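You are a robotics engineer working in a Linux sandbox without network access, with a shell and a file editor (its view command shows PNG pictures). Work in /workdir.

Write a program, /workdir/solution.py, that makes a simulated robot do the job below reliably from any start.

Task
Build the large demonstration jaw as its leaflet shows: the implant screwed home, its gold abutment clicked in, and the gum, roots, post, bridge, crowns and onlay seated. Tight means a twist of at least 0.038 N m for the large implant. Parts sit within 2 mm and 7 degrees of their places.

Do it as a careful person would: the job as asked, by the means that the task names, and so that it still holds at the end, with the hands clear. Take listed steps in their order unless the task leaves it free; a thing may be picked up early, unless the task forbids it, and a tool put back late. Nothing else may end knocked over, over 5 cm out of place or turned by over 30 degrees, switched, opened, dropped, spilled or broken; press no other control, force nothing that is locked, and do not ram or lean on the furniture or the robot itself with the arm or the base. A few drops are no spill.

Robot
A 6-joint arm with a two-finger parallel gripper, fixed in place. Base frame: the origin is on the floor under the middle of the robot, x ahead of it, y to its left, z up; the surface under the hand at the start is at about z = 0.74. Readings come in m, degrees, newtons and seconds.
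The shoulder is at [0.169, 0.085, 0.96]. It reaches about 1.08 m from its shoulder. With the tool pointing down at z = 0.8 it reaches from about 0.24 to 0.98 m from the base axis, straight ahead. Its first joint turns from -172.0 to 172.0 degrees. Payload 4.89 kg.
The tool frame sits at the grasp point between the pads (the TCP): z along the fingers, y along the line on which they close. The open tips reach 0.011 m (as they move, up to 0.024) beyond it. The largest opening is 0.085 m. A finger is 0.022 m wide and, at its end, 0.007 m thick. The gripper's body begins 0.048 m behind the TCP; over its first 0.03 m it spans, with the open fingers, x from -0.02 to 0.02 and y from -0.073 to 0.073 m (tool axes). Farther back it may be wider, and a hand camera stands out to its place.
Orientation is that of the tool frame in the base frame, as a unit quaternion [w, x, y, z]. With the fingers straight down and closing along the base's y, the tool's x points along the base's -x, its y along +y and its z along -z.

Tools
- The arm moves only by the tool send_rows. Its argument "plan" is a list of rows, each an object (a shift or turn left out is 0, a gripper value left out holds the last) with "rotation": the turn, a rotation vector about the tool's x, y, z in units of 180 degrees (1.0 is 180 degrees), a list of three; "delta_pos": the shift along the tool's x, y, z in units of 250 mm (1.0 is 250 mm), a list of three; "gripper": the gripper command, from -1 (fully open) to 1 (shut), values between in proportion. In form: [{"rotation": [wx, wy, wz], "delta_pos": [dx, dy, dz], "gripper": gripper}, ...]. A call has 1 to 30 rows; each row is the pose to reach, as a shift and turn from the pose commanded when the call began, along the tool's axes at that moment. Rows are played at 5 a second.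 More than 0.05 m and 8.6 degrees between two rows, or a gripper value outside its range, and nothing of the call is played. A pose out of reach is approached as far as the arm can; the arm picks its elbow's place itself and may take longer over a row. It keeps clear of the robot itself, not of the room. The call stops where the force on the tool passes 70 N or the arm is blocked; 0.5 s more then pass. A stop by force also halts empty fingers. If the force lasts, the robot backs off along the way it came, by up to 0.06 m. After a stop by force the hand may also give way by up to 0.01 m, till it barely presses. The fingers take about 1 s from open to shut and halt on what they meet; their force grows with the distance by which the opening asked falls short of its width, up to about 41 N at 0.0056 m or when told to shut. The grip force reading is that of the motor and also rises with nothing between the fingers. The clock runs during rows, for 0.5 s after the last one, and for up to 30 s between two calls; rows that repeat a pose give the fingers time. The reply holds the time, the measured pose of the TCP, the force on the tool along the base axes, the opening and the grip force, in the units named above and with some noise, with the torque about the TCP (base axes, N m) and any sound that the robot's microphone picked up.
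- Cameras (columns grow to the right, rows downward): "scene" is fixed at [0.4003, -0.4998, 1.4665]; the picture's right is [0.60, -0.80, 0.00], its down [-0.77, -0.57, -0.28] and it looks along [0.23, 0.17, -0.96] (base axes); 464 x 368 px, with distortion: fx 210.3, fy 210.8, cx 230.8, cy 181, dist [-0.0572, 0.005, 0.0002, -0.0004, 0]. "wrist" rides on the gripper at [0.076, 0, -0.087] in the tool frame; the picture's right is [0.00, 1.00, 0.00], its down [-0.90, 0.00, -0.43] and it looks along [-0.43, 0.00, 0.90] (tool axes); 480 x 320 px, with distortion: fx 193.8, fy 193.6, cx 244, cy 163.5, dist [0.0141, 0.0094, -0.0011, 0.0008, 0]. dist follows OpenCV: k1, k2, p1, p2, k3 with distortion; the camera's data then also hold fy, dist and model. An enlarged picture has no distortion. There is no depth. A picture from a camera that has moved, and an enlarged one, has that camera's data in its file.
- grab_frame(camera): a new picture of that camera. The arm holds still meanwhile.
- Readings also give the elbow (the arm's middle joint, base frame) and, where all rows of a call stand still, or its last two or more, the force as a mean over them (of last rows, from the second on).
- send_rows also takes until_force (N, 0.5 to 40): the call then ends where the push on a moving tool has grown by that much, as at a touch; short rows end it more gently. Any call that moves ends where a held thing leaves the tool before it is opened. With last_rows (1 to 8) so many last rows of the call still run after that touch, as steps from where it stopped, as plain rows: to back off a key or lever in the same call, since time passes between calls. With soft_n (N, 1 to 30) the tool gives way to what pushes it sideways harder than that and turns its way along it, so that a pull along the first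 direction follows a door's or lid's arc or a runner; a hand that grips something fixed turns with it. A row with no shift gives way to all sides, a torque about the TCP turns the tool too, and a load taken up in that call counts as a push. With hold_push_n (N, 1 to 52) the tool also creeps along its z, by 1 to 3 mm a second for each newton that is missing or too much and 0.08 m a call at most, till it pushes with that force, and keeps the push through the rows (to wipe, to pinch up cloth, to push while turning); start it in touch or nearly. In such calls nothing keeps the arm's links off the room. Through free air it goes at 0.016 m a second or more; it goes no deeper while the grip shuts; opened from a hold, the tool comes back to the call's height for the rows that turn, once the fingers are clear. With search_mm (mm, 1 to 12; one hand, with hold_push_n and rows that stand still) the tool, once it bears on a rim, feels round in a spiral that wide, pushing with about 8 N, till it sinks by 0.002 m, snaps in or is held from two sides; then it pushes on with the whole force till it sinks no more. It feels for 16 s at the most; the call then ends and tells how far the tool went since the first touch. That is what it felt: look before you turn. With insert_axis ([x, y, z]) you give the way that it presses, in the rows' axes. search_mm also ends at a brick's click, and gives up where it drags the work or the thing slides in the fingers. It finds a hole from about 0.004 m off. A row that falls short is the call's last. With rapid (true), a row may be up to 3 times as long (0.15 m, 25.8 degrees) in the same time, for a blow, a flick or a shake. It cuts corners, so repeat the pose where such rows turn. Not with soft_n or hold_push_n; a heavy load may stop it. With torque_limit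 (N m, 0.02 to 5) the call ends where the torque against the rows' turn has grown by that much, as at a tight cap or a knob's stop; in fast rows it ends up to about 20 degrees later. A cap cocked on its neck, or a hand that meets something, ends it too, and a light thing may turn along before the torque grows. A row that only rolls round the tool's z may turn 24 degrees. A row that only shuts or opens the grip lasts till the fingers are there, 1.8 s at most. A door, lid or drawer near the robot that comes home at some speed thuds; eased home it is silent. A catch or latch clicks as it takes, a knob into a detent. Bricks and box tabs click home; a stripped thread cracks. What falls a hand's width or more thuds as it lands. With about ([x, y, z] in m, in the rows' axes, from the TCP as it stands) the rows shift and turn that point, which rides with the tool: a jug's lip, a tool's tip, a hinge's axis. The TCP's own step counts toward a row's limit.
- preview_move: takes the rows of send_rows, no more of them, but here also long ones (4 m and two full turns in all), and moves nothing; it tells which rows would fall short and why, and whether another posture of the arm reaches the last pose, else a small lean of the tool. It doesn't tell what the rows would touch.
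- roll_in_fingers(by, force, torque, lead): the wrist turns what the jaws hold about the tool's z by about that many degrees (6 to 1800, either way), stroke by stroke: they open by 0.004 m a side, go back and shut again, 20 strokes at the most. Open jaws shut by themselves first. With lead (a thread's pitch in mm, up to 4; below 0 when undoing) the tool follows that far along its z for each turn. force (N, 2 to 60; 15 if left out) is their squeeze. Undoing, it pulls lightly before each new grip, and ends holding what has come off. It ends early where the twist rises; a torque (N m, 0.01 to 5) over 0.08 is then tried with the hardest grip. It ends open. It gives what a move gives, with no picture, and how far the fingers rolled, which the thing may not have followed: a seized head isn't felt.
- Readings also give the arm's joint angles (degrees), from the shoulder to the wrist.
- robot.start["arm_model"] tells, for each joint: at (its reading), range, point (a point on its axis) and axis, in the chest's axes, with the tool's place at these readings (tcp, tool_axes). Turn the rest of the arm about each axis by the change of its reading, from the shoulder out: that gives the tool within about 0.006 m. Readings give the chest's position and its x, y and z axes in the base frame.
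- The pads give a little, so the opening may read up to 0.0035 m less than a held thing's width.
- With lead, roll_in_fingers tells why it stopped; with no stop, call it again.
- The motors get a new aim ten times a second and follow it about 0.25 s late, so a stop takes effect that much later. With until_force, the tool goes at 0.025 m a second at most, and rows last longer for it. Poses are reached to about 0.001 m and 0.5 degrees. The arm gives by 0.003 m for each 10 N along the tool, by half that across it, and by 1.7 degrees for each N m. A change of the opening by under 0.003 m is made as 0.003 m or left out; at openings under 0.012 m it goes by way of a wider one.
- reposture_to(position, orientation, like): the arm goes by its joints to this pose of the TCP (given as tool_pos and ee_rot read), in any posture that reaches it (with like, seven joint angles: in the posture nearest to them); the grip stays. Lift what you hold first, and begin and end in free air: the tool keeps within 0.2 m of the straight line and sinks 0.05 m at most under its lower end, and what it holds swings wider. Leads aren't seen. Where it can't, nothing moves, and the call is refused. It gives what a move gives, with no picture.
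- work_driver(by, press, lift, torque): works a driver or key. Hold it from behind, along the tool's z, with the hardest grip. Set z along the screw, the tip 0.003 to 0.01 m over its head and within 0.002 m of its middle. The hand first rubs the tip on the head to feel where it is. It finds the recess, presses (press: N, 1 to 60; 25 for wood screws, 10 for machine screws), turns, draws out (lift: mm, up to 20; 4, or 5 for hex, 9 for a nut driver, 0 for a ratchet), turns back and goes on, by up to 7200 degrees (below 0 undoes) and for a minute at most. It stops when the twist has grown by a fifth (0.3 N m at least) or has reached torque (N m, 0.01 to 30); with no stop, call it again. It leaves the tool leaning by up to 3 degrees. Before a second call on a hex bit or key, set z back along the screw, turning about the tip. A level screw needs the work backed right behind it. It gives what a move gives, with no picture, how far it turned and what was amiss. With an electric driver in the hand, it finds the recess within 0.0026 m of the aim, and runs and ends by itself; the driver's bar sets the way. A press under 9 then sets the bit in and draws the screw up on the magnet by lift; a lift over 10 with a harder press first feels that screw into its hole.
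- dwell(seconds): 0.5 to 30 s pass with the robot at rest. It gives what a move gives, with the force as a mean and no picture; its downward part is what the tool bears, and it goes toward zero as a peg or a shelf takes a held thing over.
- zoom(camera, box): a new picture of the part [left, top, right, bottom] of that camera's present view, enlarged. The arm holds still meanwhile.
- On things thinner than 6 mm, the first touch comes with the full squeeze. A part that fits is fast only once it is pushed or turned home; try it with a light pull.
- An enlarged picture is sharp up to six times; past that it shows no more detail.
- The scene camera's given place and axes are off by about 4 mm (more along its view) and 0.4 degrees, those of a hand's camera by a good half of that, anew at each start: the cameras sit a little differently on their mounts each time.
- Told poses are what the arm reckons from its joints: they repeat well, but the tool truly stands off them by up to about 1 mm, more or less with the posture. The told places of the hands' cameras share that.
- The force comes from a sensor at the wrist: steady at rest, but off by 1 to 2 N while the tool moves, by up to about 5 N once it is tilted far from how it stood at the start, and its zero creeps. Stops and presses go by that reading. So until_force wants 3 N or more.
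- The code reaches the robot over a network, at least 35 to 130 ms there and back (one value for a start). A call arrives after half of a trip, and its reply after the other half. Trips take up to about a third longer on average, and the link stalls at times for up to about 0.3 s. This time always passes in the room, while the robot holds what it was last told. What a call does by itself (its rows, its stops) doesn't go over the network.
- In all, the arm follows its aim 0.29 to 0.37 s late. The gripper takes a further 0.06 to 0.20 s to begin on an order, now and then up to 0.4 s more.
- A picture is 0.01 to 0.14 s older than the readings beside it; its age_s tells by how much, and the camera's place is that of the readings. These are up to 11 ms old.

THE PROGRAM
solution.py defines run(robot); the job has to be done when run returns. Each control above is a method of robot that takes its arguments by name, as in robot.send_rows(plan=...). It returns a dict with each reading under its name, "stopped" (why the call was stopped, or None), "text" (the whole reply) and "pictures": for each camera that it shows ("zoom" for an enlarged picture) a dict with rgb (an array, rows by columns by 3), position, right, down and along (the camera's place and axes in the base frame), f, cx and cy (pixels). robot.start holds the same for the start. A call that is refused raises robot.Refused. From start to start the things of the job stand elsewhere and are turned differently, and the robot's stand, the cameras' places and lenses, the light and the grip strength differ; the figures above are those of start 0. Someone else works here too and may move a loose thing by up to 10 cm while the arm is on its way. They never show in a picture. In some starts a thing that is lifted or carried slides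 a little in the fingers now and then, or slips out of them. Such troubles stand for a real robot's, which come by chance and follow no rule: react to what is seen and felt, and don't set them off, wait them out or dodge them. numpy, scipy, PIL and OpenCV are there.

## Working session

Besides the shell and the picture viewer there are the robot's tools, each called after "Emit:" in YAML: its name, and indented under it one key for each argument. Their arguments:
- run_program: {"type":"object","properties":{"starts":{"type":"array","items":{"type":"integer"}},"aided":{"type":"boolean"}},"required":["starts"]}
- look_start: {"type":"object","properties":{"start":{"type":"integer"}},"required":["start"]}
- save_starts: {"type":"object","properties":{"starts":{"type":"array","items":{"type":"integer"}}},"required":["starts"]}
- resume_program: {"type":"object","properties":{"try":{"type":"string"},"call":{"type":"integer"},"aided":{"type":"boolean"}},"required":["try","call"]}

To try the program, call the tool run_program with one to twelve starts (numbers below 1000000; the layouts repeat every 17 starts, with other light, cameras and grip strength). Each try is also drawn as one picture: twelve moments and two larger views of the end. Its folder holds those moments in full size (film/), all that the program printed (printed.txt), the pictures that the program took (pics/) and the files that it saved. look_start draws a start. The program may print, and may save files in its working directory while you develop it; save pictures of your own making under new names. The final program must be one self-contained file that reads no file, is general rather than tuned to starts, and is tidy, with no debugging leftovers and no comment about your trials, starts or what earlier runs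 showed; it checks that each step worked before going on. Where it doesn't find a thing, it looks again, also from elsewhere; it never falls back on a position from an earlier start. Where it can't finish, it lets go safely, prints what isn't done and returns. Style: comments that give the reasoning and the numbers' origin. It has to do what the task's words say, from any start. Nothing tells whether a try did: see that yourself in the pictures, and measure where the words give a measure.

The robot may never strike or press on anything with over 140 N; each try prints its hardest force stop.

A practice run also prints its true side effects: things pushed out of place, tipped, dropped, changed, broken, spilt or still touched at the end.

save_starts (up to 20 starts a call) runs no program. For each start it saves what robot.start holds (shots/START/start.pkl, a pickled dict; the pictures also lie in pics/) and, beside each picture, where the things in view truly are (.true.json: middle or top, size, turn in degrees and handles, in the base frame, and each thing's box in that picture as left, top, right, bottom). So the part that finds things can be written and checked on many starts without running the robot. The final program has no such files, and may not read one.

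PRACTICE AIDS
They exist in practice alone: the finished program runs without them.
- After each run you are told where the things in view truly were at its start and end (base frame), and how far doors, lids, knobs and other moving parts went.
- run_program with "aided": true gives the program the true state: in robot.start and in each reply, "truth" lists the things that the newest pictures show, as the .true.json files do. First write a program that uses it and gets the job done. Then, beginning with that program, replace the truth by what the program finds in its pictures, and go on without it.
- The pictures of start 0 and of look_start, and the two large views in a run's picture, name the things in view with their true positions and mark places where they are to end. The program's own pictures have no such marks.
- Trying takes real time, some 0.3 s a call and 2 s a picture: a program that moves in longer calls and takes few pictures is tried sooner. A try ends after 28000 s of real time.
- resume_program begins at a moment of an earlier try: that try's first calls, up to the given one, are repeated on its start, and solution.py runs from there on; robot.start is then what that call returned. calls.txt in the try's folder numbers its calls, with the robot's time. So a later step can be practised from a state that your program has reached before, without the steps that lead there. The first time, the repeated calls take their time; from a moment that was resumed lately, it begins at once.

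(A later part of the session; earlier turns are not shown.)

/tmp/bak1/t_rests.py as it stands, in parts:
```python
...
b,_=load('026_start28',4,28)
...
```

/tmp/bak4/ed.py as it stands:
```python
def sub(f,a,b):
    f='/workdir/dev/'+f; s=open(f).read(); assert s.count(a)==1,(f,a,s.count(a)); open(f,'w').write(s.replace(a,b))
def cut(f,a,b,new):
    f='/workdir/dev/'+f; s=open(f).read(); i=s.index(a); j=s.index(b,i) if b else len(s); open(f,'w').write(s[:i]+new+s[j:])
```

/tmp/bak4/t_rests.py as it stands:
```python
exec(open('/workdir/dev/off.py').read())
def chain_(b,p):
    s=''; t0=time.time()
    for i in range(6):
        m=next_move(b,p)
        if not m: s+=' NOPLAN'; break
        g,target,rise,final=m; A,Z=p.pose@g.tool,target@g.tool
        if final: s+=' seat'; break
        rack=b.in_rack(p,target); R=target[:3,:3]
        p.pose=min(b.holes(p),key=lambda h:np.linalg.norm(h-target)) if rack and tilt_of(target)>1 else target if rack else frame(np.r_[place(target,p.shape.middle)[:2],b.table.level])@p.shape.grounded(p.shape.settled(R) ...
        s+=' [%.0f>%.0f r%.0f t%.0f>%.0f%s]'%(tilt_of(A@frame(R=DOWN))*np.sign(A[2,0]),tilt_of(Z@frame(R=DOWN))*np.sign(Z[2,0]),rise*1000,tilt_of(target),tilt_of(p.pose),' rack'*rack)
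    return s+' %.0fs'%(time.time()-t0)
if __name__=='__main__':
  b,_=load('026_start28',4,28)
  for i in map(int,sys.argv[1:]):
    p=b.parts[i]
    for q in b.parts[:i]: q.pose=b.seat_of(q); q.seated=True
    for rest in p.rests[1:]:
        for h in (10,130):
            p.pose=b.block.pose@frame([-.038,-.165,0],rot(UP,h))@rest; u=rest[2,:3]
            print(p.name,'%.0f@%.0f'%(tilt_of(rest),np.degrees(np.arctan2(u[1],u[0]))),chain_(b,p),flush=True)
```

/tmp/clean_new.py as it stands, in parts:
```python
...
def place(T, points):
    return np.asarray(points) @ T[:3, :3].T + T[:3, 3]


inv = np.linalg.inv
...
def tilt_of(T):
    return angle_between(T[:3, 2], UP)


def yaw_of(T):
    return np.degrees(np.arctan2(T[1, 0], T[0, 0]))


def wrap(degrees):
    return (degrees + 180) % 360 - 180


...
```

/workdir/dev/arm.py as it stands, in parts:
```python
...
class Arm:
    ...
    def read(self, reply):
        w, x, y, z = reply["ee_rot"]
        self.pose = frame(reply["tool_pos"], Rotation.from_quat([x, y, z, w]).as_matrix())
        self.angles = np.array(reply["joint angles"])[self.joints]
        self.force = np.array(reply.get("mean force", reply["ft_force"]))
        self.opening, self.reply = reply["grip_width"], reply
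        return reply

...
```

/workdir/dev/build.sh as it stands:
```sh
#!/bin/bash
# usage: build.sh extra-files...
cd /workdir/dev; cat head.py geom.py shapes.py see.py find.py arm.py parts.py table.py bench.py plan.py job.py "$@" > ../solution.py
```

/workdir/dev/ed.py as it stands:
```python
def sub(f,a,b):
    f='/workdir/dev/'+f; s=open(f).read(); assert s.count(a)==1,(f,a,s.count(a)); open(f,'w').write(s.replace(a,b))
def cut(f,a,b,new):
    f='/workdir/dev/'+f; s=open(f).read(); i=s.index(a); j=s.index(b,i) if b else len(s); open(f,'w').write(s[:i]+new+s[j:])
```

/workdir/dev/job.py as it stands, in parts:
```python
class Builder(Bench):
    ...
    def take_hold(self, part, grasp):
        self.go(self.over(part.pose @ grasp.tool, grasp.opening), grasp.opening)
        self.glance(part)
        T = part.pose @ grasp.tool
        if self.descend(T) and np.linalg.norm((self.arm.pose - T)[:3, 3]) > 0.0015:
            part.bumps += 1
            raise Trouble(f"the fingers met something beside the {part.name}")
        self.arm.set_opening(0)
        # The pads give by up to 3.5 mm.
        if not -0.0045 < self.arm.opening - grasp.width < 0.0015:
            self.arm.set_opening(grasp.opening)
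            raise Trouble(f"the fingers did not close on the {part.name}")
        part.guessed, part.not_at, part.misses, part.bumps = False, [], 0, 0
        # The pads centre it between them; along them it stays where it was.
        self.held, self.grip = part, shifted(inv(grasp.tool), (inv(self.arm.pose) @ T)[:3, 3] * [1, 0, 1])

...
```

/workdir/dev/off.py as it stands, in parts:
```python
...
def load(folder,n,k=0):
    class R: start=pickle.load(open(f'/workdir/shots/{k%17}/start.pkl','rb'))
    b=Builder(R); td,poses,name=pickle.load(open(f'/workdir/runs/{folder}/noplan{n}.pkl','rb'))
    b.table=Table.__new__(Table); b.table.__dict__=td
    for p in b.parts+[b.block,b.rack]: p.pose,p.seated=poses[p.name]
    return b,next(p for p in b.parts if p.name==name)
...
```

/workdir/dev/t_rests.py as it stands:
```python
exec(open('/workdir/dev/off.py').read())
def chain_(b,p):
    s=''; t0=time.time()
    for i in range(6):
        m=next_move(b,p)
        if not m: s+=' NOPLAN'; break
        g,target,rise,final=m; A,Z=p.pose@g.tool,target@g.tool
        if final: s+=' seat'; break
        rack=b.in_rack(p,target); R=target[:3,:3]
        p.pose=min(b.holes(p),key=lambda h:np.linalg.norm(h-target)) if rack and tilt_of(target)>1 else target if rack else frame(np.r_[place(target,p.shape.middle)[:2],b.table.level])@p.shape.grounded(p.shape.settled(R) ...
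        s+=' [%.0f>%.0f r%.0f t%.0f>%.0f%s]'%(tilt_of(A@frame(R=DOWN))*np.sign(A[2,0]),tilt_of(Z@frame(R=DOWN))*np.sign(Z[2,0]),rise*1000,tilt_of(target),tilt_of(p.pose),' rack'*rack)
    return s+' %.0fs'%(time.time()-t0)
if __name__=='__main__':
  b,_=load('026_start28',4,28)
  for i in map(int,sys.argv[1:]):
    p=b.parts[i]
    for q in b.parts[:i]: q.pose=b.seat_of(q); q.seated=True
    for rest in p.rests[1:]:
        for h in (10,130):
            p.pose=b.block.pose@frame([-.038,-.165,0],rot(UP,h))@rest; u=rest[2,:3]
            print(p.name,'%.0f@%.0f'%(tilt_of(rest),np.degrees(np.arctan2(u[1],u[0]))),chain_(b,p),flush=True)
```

Emit:
resume_program:
  try: "045_start106"
  call: 387
  aided: true

```text
start 106: the program ran to its end; ended at 1316 s after 267 calls; force stops 0; side effects: none; picture: runs/047_start106/film.png
truly, at the start (base frame, m): demonstration jaw block middle [0.597, -0.449, 0.769], turned -92.0 degrees; gum strip middle [0.685, -0.475, 0.745], turned -90.0 degrees; hollow canine root middle [0.416, -0.665, 0.763], turned 166.0 degrees; premolar root middle [0.516, -0.501, 0.769], turned -154.0 degrees; molar root middle [0.478, -0.249, 0.769], turned -123.0 degrees; drilled molar middle [0.705, -0.293, 0.769], turned 179.0 degrees; core post middle [0.47, -0.358, 0.776], turned -90.0 degrees; molar onlay middle [0.47, -0.639, 0.779], turned -90.0 degrees; large bridge middle [0.58, -0.273, 0.753], turned 177.0 degrees; large pointed crown middle [0.748, -0.498, 0.756], turned 60.0 degrees; large implant crown middle [0.403, -0.564, 0.753], turned -81.0 degrees; large implant middle [0.551, -0.201, 0.747], turned 115.0 degrees; implant abutment middle [0.47, -0.546, 0.779], turned -90.0 degrees; address label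 middle [0.672, -0.145, 0.815], turned -90.0 degrees; blue mailer right wall top middle [0.53, -0.055, 0.741], turned to 0.0 degrees (shut 90.0, open 0.0); blue mailer right inner wall middle [0.53, -0.087, 0.741], turned to 0.0 degrees (shut 90.0, open 0.0)
truly, at the end (base frame, m): demonstration jaw block middle [0.597, -0.449, 0.769], turned -92.0 degrees; gum strip middle [0.597, -0.449, 0.797], turned -92.0 degrees; hollow canine root middle [0.6, -0.379, 0.784], turned -92.0 degrees; premolar root middle [0.598, -0.426, 0.79], turned -92.0 degrees; drilled molar middle [0.595, -0.517, 0.79], turned -93.0 degrees; core post middle [0.6, -0.379, 0.807], turned -92.0 degrees; molar onlay middle [0.47, -0.639, 0.779], turned -90.0 degrees; large bridge middle [0.597, -0.458, 0.82], turned -91.0 degrees; large pointed crown middle [0.748, -0.498, 0.756], turned 60.0 degrees; large implant crown middle [0.403, -0.564, 0.753], turned -81.0 degrees; large implant middle [0.599, -0.403, 0.786], turned 90.0 degrees; implant abutment middle [0.599, -0.403, 0.81], turned -92.0 degrees; root rack middle [0.47, -0.475, 0.758], turned -90.0 degrees; demonstration jaw leaflet middle [0.907, -0.421, 0.873], turned -95.0 degrees; label feeder middle [0.706, -0.145, 0.777], turned -90.0 degrees; blue mailer right inner wall middle [0.53, -0.087, 0.741], turned to 0.0 degrees (shut 90.0, open 0.0)
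truly, parts that move: blue mailer right wall top turns from 90 (shut) to 0 (open) degrees: 0 at the start, 0 to 0 on the way, 0 at the end; blue mailer right inner wall turns from 90 (shut) to 0 (open) degrees: 0 at the start, 0 to 0 on the way, 0 at the end; blue mailer right front ear turns from 90 (shut) to 0 (open) degrees: -0 at the start, -0 to -0 on the way, -0 at the end; blue mailer right outer wall turns from 90 (shut) to 0 (open) degrees: -0 at the start, -0 to -0 on the way, -0 at the end; blue mailer right back ear turns from 90 (shut) to 0 (open) degrees: 0 at the start, 0 to 0 on the way, 0 at the end; blue mailer right lid wing turns from 90 (shut) to 0 (open) degrees: 0 at the start, 0 to 0 on the way, 0 at the end; blue mailer front wall turns from 90 (shut) to 0 (open) degrees: 0 at the start, 0 to 0 on the way, 0 at the end; blue mailer back wall turns from 90 (shut) to 0 (open) degrees: -0 at the start, -0 to -0 on the way, -0 at the end
```

```bash
cd /workdir; cut -c1-220 runs/047_start106/printed.txt | grep -v "^ *$" | head -70
```

```text
survey 38 #1 mount [ 1.6  2.5 -0.5] level 740.50 []
 inspect bridge ['47/48', '28/29', '62/62', '27/28', '63/62', '28/28'] [-117.    84.2   14. ] err [0.5 1.6 2.5] yaw 0 tilt 176/176 call 44
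  plan bridge (array([-28.8, 104.8,  21.9]), '113') 17s
  glance bridge ['69'] [-0.8 -1.  -0. ] 0.01
  hold 83.7 of 83.8 lean 28 call 49
  in hand ['42/40/42'] [0.5 0.3 0.1] [ 0.1 -1.  -0.6] err [1.  2.7 3.1] yaw -1 tilt 111/112
  lower True [-0.2  1.1  0.4] short 0.0 [-0.2 -0.2 -0.6] call 55
 inspect bridge ['43/62', '22/32', '63/63', '30/34', '53/57', '27/28'] [-17.4 103.8  16.3] err [1.8 0.4 1.8] yaw 0 tilt 100/101 call 63
  plan bridge (array([40.1, 77.2, 17.9]), '101') 3s
  glance bridge ['67'] [ 0.1  0.1 -0. ] 0.22
  hold 83.7 of 83.3 lean 0 call 68
  in hand ['38/39/51'] [-0.7  1.3  0.1] [-0.6 -0.1 -0.6] err [-0.3  1.4  2.4] yaw 0 tilt 100/100
  lower True [-0.   0.3 -0.5] short 0.0 [-1.2  0.4  1.2] call 74
 inspect bridge ['68/68', '33/35', '68/68', '32/35', '61/67', '34/37'] [41.  89.1 16. ] err [-0.7  1.5  1.5] yaw -0 tilt 100/100 call 82
  plan bridge (array([-24.2, 104. ,   7.2]), '35') 2s
  glance bridge ['76'] [ 0.4 -0.2 -0. ] 0.03
  hold 84.0 of 83.5 lean 28 call 87
  in hand ['51/50/64'] [-0.6  1.1  0.1] [ 0.2 -0.   0.4] err [ 1.6  1.2 -0.3] yaw -1 tilt 35/35
  lower True [0.2 0.6 1. ] short 1.3 [-0.3 -0.6 -1.1] call 93
 inspect bridge ['12/14', '7/8', '62/64', '30/30', '57/64', '33/31'] [ -5.2 100.8  16.2] err [ 0.4 -0.7  1.7] yaw -0 tilt 81/80 call 101
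  plan bridge (array([40.1, 77.2, 13.4]), '80') 3s
  glance bridge ['72'] [-0.2  0.   0. ] 0.27
  hold 37.5 of 24.8 lean 0 call 108
bridge: the fingers did not close on the bridge
survey 147 #2 mount [ 1.6  2.5 -0.5] level 740.50 []
 inspect bridge ['64/64', '29/30', '62/63', '30/32', '64/62', '32/31'] [-6.  99.1 17. ] err [-0.8  0.3  2.5] yaw -0 tilt 81/80 call 153
  plan bridge (array([ 9.9, 82.3, 13.6]), '80') 3s
  glance bridge ['66'] [0.8 1.4 0. ] 0.39
  hold 37.5 of 24.8 lean 0 call 160
bridge: the fingers did not close on the bridge
survey 198 #3 mount [ 1.6  2.5 -0.5] level 740.50 []
 inspect bridge ['59/61', '30/30', '60/61', '29/32', '63/62', '30/32'] [-7.4 99.6 16.4] err [-0.5  0.4  1.9] yaw 0 tilt 81/83 call 204
  plan bridge (array([13.6, 80.3, 14. ]), '83') 7s
  glance bridge ['56'] [0.9 1.  0. ] 0.04
  hold 24.0 of 24.3 lean 0 call 210
  in hand ['33/31/46'] [ 0.2  0.7 -0.3] [-0.7  1.   1.6] err [-1.  -0.5  1.8] yaw -2 tilt 84/83
  lower True [-0.4  1.   0.4] short 0.0 [-1.2  1.1 -0.5] call 216
 inspect bridge ['45/50', '20/21', '57/65', '29/35', '63/65', '32/33'] [16.6 97.4 15.8] err [-0.5 -1.6  1.3] yaw 0 tilt 100/98 call 226
  plan bridge (array([-41.2, 124.1,   7.1]), '35') 7s
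  glance bridge ['59'] [ 0.2  2.1 -0. ] 0.09
  hold 84.0 of 83.5 lean 28 call 231
  in hand ['50/49/63'] [-0.3  1.2  0.5] [0.3 2.2 0.2] err [-1.3 -0.8  0.1] yaw -1 tilt 37/37
  lower True [ 0.   0.5 -0.1] short 0.6 [-0.9  1.6  0.2] call 237
 inspect bridge ['24/22', '14/16', '75/77', '25/29', '59/76', '27/27'] [-42.4 125.2  13.4] err [0.2 0.5 0.9] yaw -1 tilt 0/1 call 245
  glance bridge ['79'] [ 0.5 -2.2 -0. ] 0.13
  hold 30.9 of 31.2 lean 0 call 251
  glance block ['67'] [ 1.3 -0.7  0. ] 0.10
  in hand ['52/53/64'] [-0.6  1.3 -0.1] [ 1.7  1.3 -0.5] err [ 1.9 -0.3 -0.6] yaw -0 tilt 5/2
  lower True [0.1 0.5 0.7] short 0.0 [-0.5  0.9  0.1] call 258
  sight block ['65'] [-0.2  0.   0. ]
 inspect bridge ['67/67', '26/27'] seat [-0.2  0.   0.5] 0.3 err [1.9 0.2 0.4] yaw -1 tilt 0/0 call 267
== bridge True call 267 t 1316 real 556
END implant [-0.1  0.4  0. ] -178.0 0
END gum [-0.   0.  -0.1] 0.0 0
END canine root [-0.1  0.6 -0.5] 0.0 0
END premolar root [-0.9  0.2 -1.1] 0.0 0
END molar root [-0.5  0.2 -1.1] -179.0 0
END drilled molar [-0.9  0.7 -1. ] -1.0 0
END post [-0.1  0.6 -0.7] 0.0 0
END abutment [-0.1  0.4 -1.4] 0.0 0
END bridge [-0.6  0.1  0.1] 1.0 0
END pointed crown [113.6 151.6 -67.3] 152.0 0
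END implant crown [ 167.6 -190.1  -68.4] 11.0 0
END onlay [ 125.4 -120.4  -44.8] 2.0 0
```

```bash
cd /workdir; awk '($1>=103&&$1<=110)||($1>=156&&$1<=161)||($1>=207&&$1<=211)||($1>=91&&$1<=96)' runs/047_start106/replies.txt | cut -c1-200; ls runs/047_start106/*.jpg | head -30
```

```text
92 send_rows 6 {'until_force': 4} [ 703.2 -415.1  818.2] F [-0.6, -0.7, -1.5] M [0.05, -0.04, 0.04] w 84.0 
93 send_rows 17 {'until_force': 4} [ 703.3 -415.   757.9] F [-0.3, -0.6, -1.1] M [0.06, -0.02, 0.01] w 84.0 
94 send_rows 3 {} [ 703.3 -415.   757.9] F [-0.2, 0.1, -1.0] M [-0.07, 0.0, 0.01] w 85.2 
95 send_rows 3 {} [ 703.2 -415.   826.2] F [-0.4, -1.0, -1.2] M [0.06, -0.02, 0.0] w 85.2 
96 send_rows 17 {} [ 626.2 -424.6  843.9] F [-1.1, -0.1, 0.3] M [0.0, -0.13, -0.01] w 85.2 
103 send_rows 5 {} [ 669.9 -439.7  834.9] F [-0.9, -0.1, -0.1] M [0.0, -0.1, 0.0] w 38.4 
105 send_rows 2 {'until_force': 4} [ 670.3 -440.6  835. ] F [-1.0, 0.0, 0.3] M [0.01, -0.11, -0.02] w 38.4 
106 send_rows 15 {'until_force': 4} [ 670.4 -440.3  780.4] F [-1.3, 0.6, 0.0] M [-0.09, -0.16, -0.02] w 38.4 
107 send_rows 3 {} [ 670.4 -440.3  780.5] F [-1.4, 0.2, 0.2] M [-0.03, -0.19, -0.02] w 27.3 
108 send_rows 3 {} [ 670.4 -440.3  780.5] F [-1.2, 0.3, 0.0] M [-0.05, -0.15, -0.02] w 37.5 
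109 send_rows 3 {} [ 670.4 -440.2  835. ] F [-1.3, 0.3, -0.2] M [-0.05, -0.14, -0.03] w 37.5 
110 send_rows 2 {} [ 670.2 -440.1  853.8] F [-1.2, -0.1, -0.7] M [0.02, -0.14, -0.04] w 37.5 
157 send_rows 2 {'until_force': 4} [ 670.5 -438.1  835.1] F [-0.7, 0.5, -0.5] M [-0.08, -0.08, -0.01] w 38.1 
158 send_rows 15 {'until_force': 4} [ 670.4 -437.7  780.6] F [-1.3, 0.2, -0.5] M [-0.03, -0.15, -0.01] w 38.1 
159 send_rows 3 {} [ 670.4 -437.8  780.7] F [-0.8, 1.1, 0.0] M [-0.13, -0.07, 0.0] w 27.3 
160 send_rows 3 {} [ 670.4 -437.8  780.7] F [-1.0, 0.7, -0.5] M [-0.09, -0.1, -0.01] w 37.5 
161 send_rows 3 {} [ 670.2 -437.8  835.3] F [-1.1, 0.7, -1.0] M [-0.11, -0.11, -0.04] w 37.5 
208 send_rows 2 {'until_force': 4} [ 698.8 -442.1  835.1] F [-0.9, 0.7, -0.2] M [-0.11, -0.09, -0.01] w 38.1 
209 send_rows 17 {'until_force': 4} [ 698.7 -441.9  774.8] F [-1.0, 0.7, 0.0] M [-0.09, -0.11, -0.02] w 38.1 
210 send_rows 3 {} [ 698.6 -442.   775.2] F [-1.2, -0.3, 0.7] M [-0.05, -0.14, -0.03] w 24.0 
211 send_rows 17 {'until_force': 5} [ 698.5 -441.3  835.3] F [-0.8, 1.2, -1.0] M [-0.19, -0.08, -0.03] w 23.7 
runs/047_start106/v001_inspect_bridge.jpg
runs/047_start106/v002_glance_bridge.jpg
runs/047_start106/v003_held_bridge.jpg
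runs/047_start106/v004_inspect_bridge.jpg
runs/047_start106/v005_glance_bridge.jpg
runs/047_start106/v006_held_bridge.jpg
runs/047_start106/v007_inspect_bridge.jpg
runs/047_start106/v008_glance_bridge.jpg
runs/047_start106/v009_held_bridge.jpg
runs/047_start106/v010_inspect_bridge.jpg
runs/047_start106/v011_glance_bridge.jpg
runs/047_start106/v012_inspect_bridge.jpg
runs/047_start106/v013_glance_bridge.jpg
runs/047_start106/v014_inspect_bridge.jpg
runs/047_start106/v015_glance_bridge.jpg
runs/047_start106/v016_held_bridge.jpg
runs/047_start106/v017_inspect_bridge.jpg
runs/047_start106/v018_glance_bridge.jpg
runs/047_start106/v019_held_bridge.jpg
runs/047_start106/v020_inspect_bridge.jpg
runs/047_start106/v021_glance_bridge.jpg
runs/047_start106/v022_glance_block.jpg
runs/047_start106/v023_held_bridge.jpg
runs/047_start106/v024_sight_block.jpg
runs/047_start106/v025_inspect_bridge.jpg
```

```bash
cd /workdir/dev; export OMP_NUM_THREADS=1 OPENBLAS_NUM_THREADS=1; python - <<'E'
exec(open('/workdir/dev/ed.py').read())
sub('job.py','''        # The pads give by up to 3.5 mm.
        if not -0.0045 < self.arm.opening - grasp.width < 0.0015:
''','''        # The pads give by up to 3.5 mm. A fallen part may be caught by a cusp that its shape leaves out.
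        if not -0.0045 < self.arm.opening - grasp.width < (0.0015 if tilt_of(part.pose) < 18 else 0.004):
''')
E
ls ../runs/029_start4[03]/noplan* ../runs/027_start37/noplan*; cat > t_b3.py <<'E'
exec(open('/workdir/dev/t_rests.py').read().split("if __name__")[0])
for a in sys.argv[1:]:
    f,n=a.split(':'); b,p=load(f,int(n),int(f.split('start')[1])); print(a,p.name,'%.0f'%tilt_of(p.pose),(place(inv(b.block.pose),p.middle)*1000).round(),'%.0f'%wrap(yaw_of(p.pose)-yaw_of(b.block.pose)),'rack',(place(inv(b.block.pose),b.rack.middle)*1000).round(),chain_(b,p),flush=True)
E
ls ../runs/*/noplan*.pkl | sed 's/..\/runs\///; s/\/noplan/:/; s/.pkl//' | tr '\n' ' '
```

```text
../runs/027_start37/noplan6.pkl
../runs/027_start37/noplan7.pkl
../runs/029_start40/noplan10.pkl
../runs/029_start40/noplan11.pkl
../runs/029_start40/noplan5.pkl
../runs/029_start40/noplan6.pkl
../runs/029_start40/noplan7.pkl
../runs/029_start40/noplan8.pkl
../runs/029_start40/noplan9.pkl
../runs/029_start43/noplan12.pkl
../runs/029_start43/noplan13.pkl
../runs/029_start43/noplan17.pkl
../runs/029_start43/noplan18.pkl
../runs/029_start43/noplan19.pkl
../runs/029_start43/noplan21.pkl
../runs/029_start43/noplan22.pkl
../runs/029_start43/noplan5.pkl
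../runs/029_start43/noplan9.pkl
025_start11:2 026_start16:1 026_start16:11 026_start16:13 026_start16:15 026_start16:17 026_start16:19 026_start16:21 026_start16:23 026_start16:25 026_start16:27 026_start16:29 026_start16:3 026_start16:31 026_start16:5 026_start16:7 026_start16:9 026_start27:4 026_start27:5 026_start28:2 026_start28:4 027_start31:2 027_start31:6 027_start32:2 027_start33:7 027_start34:6 027_start37:6 027_start37:7 027_start38:12 029_start40:10 029_start40:11 029_start40:5 029_start40:6 029_start40:7 029_start40:8 029_start40:9 029_start43:12 029_start43:13 029_start43:17 029_start43:18 029_start43:19 029_start43:21 029_start43:22 029_start43:5 029_start43:9 029_start45:5 029_start45:6 029_start45:7 029_start45:8 029_start45:9 029_start46:10 029_start46:11 029_start46:12 029_start46:13 029_start46:14 029_start46:16 029_start46:2 029_start46:21 029_start46:22 029_start46:25 029_start46:26 029_start46:27 029_start46:28 029_start46:29 029_start46:3 029_start46:30 029_start46:4 029_start46:5 029_start46:6 029_start46:7 029_start46:8 029_start46:9 029_start49:12 029_start49:13 029_start49:2 029_start49:3 029_start49:4 029_start49:5 029_start49:6 029_start49:7 029_start49:8 029_start49:9 029_start53:4 029_start53:5 045_start106:0 045_start106:1 045_start106:2 045_start106:3 
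```

```bash
cd /workdir/dev; export OMP_NUM_THREADS=1 OPENBLAS_NUM_THREADS=1; timeout 560 python t_b3.py 029_start40:5 029_start40:11 029_start43:5 029_start43:9 029_start43:17 029_start43:22 027_start37:6 027_start38:12 027_start33:7 > /tmp/a.txt 2>&1 & timeout 560 python t_b3.py 029_start45:5 029_start46:2 029_start46:10 029_start46:21 029_start46:30 029_start49:2 029_start49:12 029_start53:4 027_start31:2 027_start31:6 027_start32:2 027_start34:6 > /tmp/b.txt 2>&1; wait; cat /tmp/a.txt /tmp/b.txt
```

```text
029_start40:5 abutment 87 [-49.  -0.  57.] 37 rack [   4. -119.   18.]  NOPLAN 6s
029_start40:11 bridge 79 [-18. -68.  16.] 21 rack [   4. -119.   18.]  [20>22 r0 t77>77] [-21>42 r1 t14>0] seat 5s
029_start43:5 molar root 99 [22.  1. 15.] 0 rack [ -16. -100.   18.]  NOPLAN 3s
029_start43:9 post 177 [95. 16. 15.] 29 rack [ -14. -102.   18.]  NOPLAN 9s
029_start43:17 bridge 176 [-41. -58.  14.] -5 rack [ -15. -102.   18.]  [-35>36 r2 t110>94] [-42>31 r0 t21>0] seat 12s
029_start43:22 onlay 32 [-45. -58.  18.] -98 rack [ -14. -101.   18.]  NOPLAN 3s
027_start37:6 bridge 98 [-50. 144.  16.] -132 rack [   9. -118.   18.]  [-0>-0 r0 t98>94] [42>-31 r0 t21>0] seat 16s
027_start38:12 implant crown 68 [-86.  -8.  57.] -140 rack [ -36. -139.   18.]  NOPLAN 4s
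027_start33:7 pointed crown 78 [-88.   4.  60.] -43 rack [   0. -115.   18.]  NOPLAN 3s
029_start45:5 pointed crown 95 [-76. -74.  11.] 177 rack [-64. -87.  18.]  NOPLAN 3s
029_start46:2 canine root 82 [147. -39.   7.] -165 rack [ 33. -94.  18.]  NOPLAN 2s
029_start46:10 post 86 [-151. -112.    9.] -1 rack [ 33. -94.  18.]  NOPLAN 2s
029_start46:21 pointed crown 86 [-54.  18.  23.] 112 rack [ 33. -94.  18.]  NOPLAN 3s
029_start46:30 implant crown 95 [ 93. -72.  13.] 10 rack [ 33. -95.  18.]  NOPLAN 3s
029_start49:2 canine root 26 [-58.  -1.  38.] -4 rack [  94. -143.   18.]  NOPLAN 3s
029_start49:12 abutment 119 [81.  4. 58.] -157 rack [  93. -143.   18.]  NOPLAN 5s
029_start53:4 abutment 104 [ 47. -24.   6.] 92 rack [-26. -92.  18.]  NOPLAN 3s
027_start31:2 premolar root 83 [  -5. -142.    8.] 23 rack [ 50. -87.  18.]  NOPLAN 3s
027_start31:6 post 72 [ 69. -22.   7.] 8 rack [ 50. -87.  18.]  NOPLAN 2s
027_start32:2 premolar root 90 [-61.  -0.  58.] -92 rack [  11. -110.   18.]  NOPLAN 3s
027_start34:6 post 94 [-86. -14.  55.] 2 rack [ -23. -103.   18.]  NOPLAN 3s
```

```bash
cd /workdir/dev; ./build.sh; awk 'length>120{print FILENAME": "FNR}' ../solution.py; python -m pyflakes ../solution.py 2>&1 | head; python -c "import ast;ast.parse(open('/workdir/solution.py').read())"; sed -n 36,66p plan.py
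```

```text
python3.13: No module named pyflakes
        aside = max(0.0, 0.011 - depth / (2 * sin))
        tips = hold + R @ [aside * np.sign(R[2, 0]), 0, (depth - (0.011 - aside) * sin) / cos]
        yield from closings(pose, cloud, tips, R)


def pinches(part, pose, level, lines, leans):
    """Any grasps that close along these level lines and will do to carry a fallen part, the surest first. The pads
    touch it at least 1.5 mm inside their faces, at points that are opposite to within the 20 degrees that their
    friction safely holds."""
    cloud, middle = place(pose, part.shape.cloud), place(pose, part.shape.middle)
    heights = np.linspace(max(cloud[:, 2].min(), level) + 0.0014, cloud[:, 2].max() - 0.004, 5)
    # The bridge would swing round in a grip that is askew to it.
    lines, scored = [line for line in lines if part.shape is not BRIDGE or not 0.1 < abs(line @ pose[:3, 0]) < 0.99], []
    for line, lean in product(lines, leans):
        z = rot(line, lean) @ -UP
        R = np.c_[np.cross(line, z), line, z]
        for aside, height in product(np.linspace(-1, 1, 19) * part.shape.radius, heights):
            tips = np.r_[middle[:2] + aside * unit(R[:2, 0]), height + 0.011 * abs(R[2, 0])]
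            x, y, z = ((cloud - tips) @ R).T
            inset = np.minimum(0.011 - np.abs(x), -z)
            between = y[inset > 0]
            if len(between) and np.ptp(between) > 0.008:
                touches = [(side * y > (side * between).max() - 0.0005) & (inset > 0.0015) for side in (1, -1)]
                if all(touch.any() for touch in touches):
                    skew = cdist(*[np.c_[x[touch], z[touch]] for touch in touches]).min() / np.ptp(between)
                    sure = min(0.005, *[inset[touch].max() for touch in touches]) - 0.01 * skew - 1e-5 * abs(lean)
                    scored += [(sure - 0.01 * abs(aside), tips, R)] * bool(skew < 0.36)
    for _, tips, R in sorted(scored, key=first, reverse=True):
        yield from closings(pose, cloud, tips, R)
```

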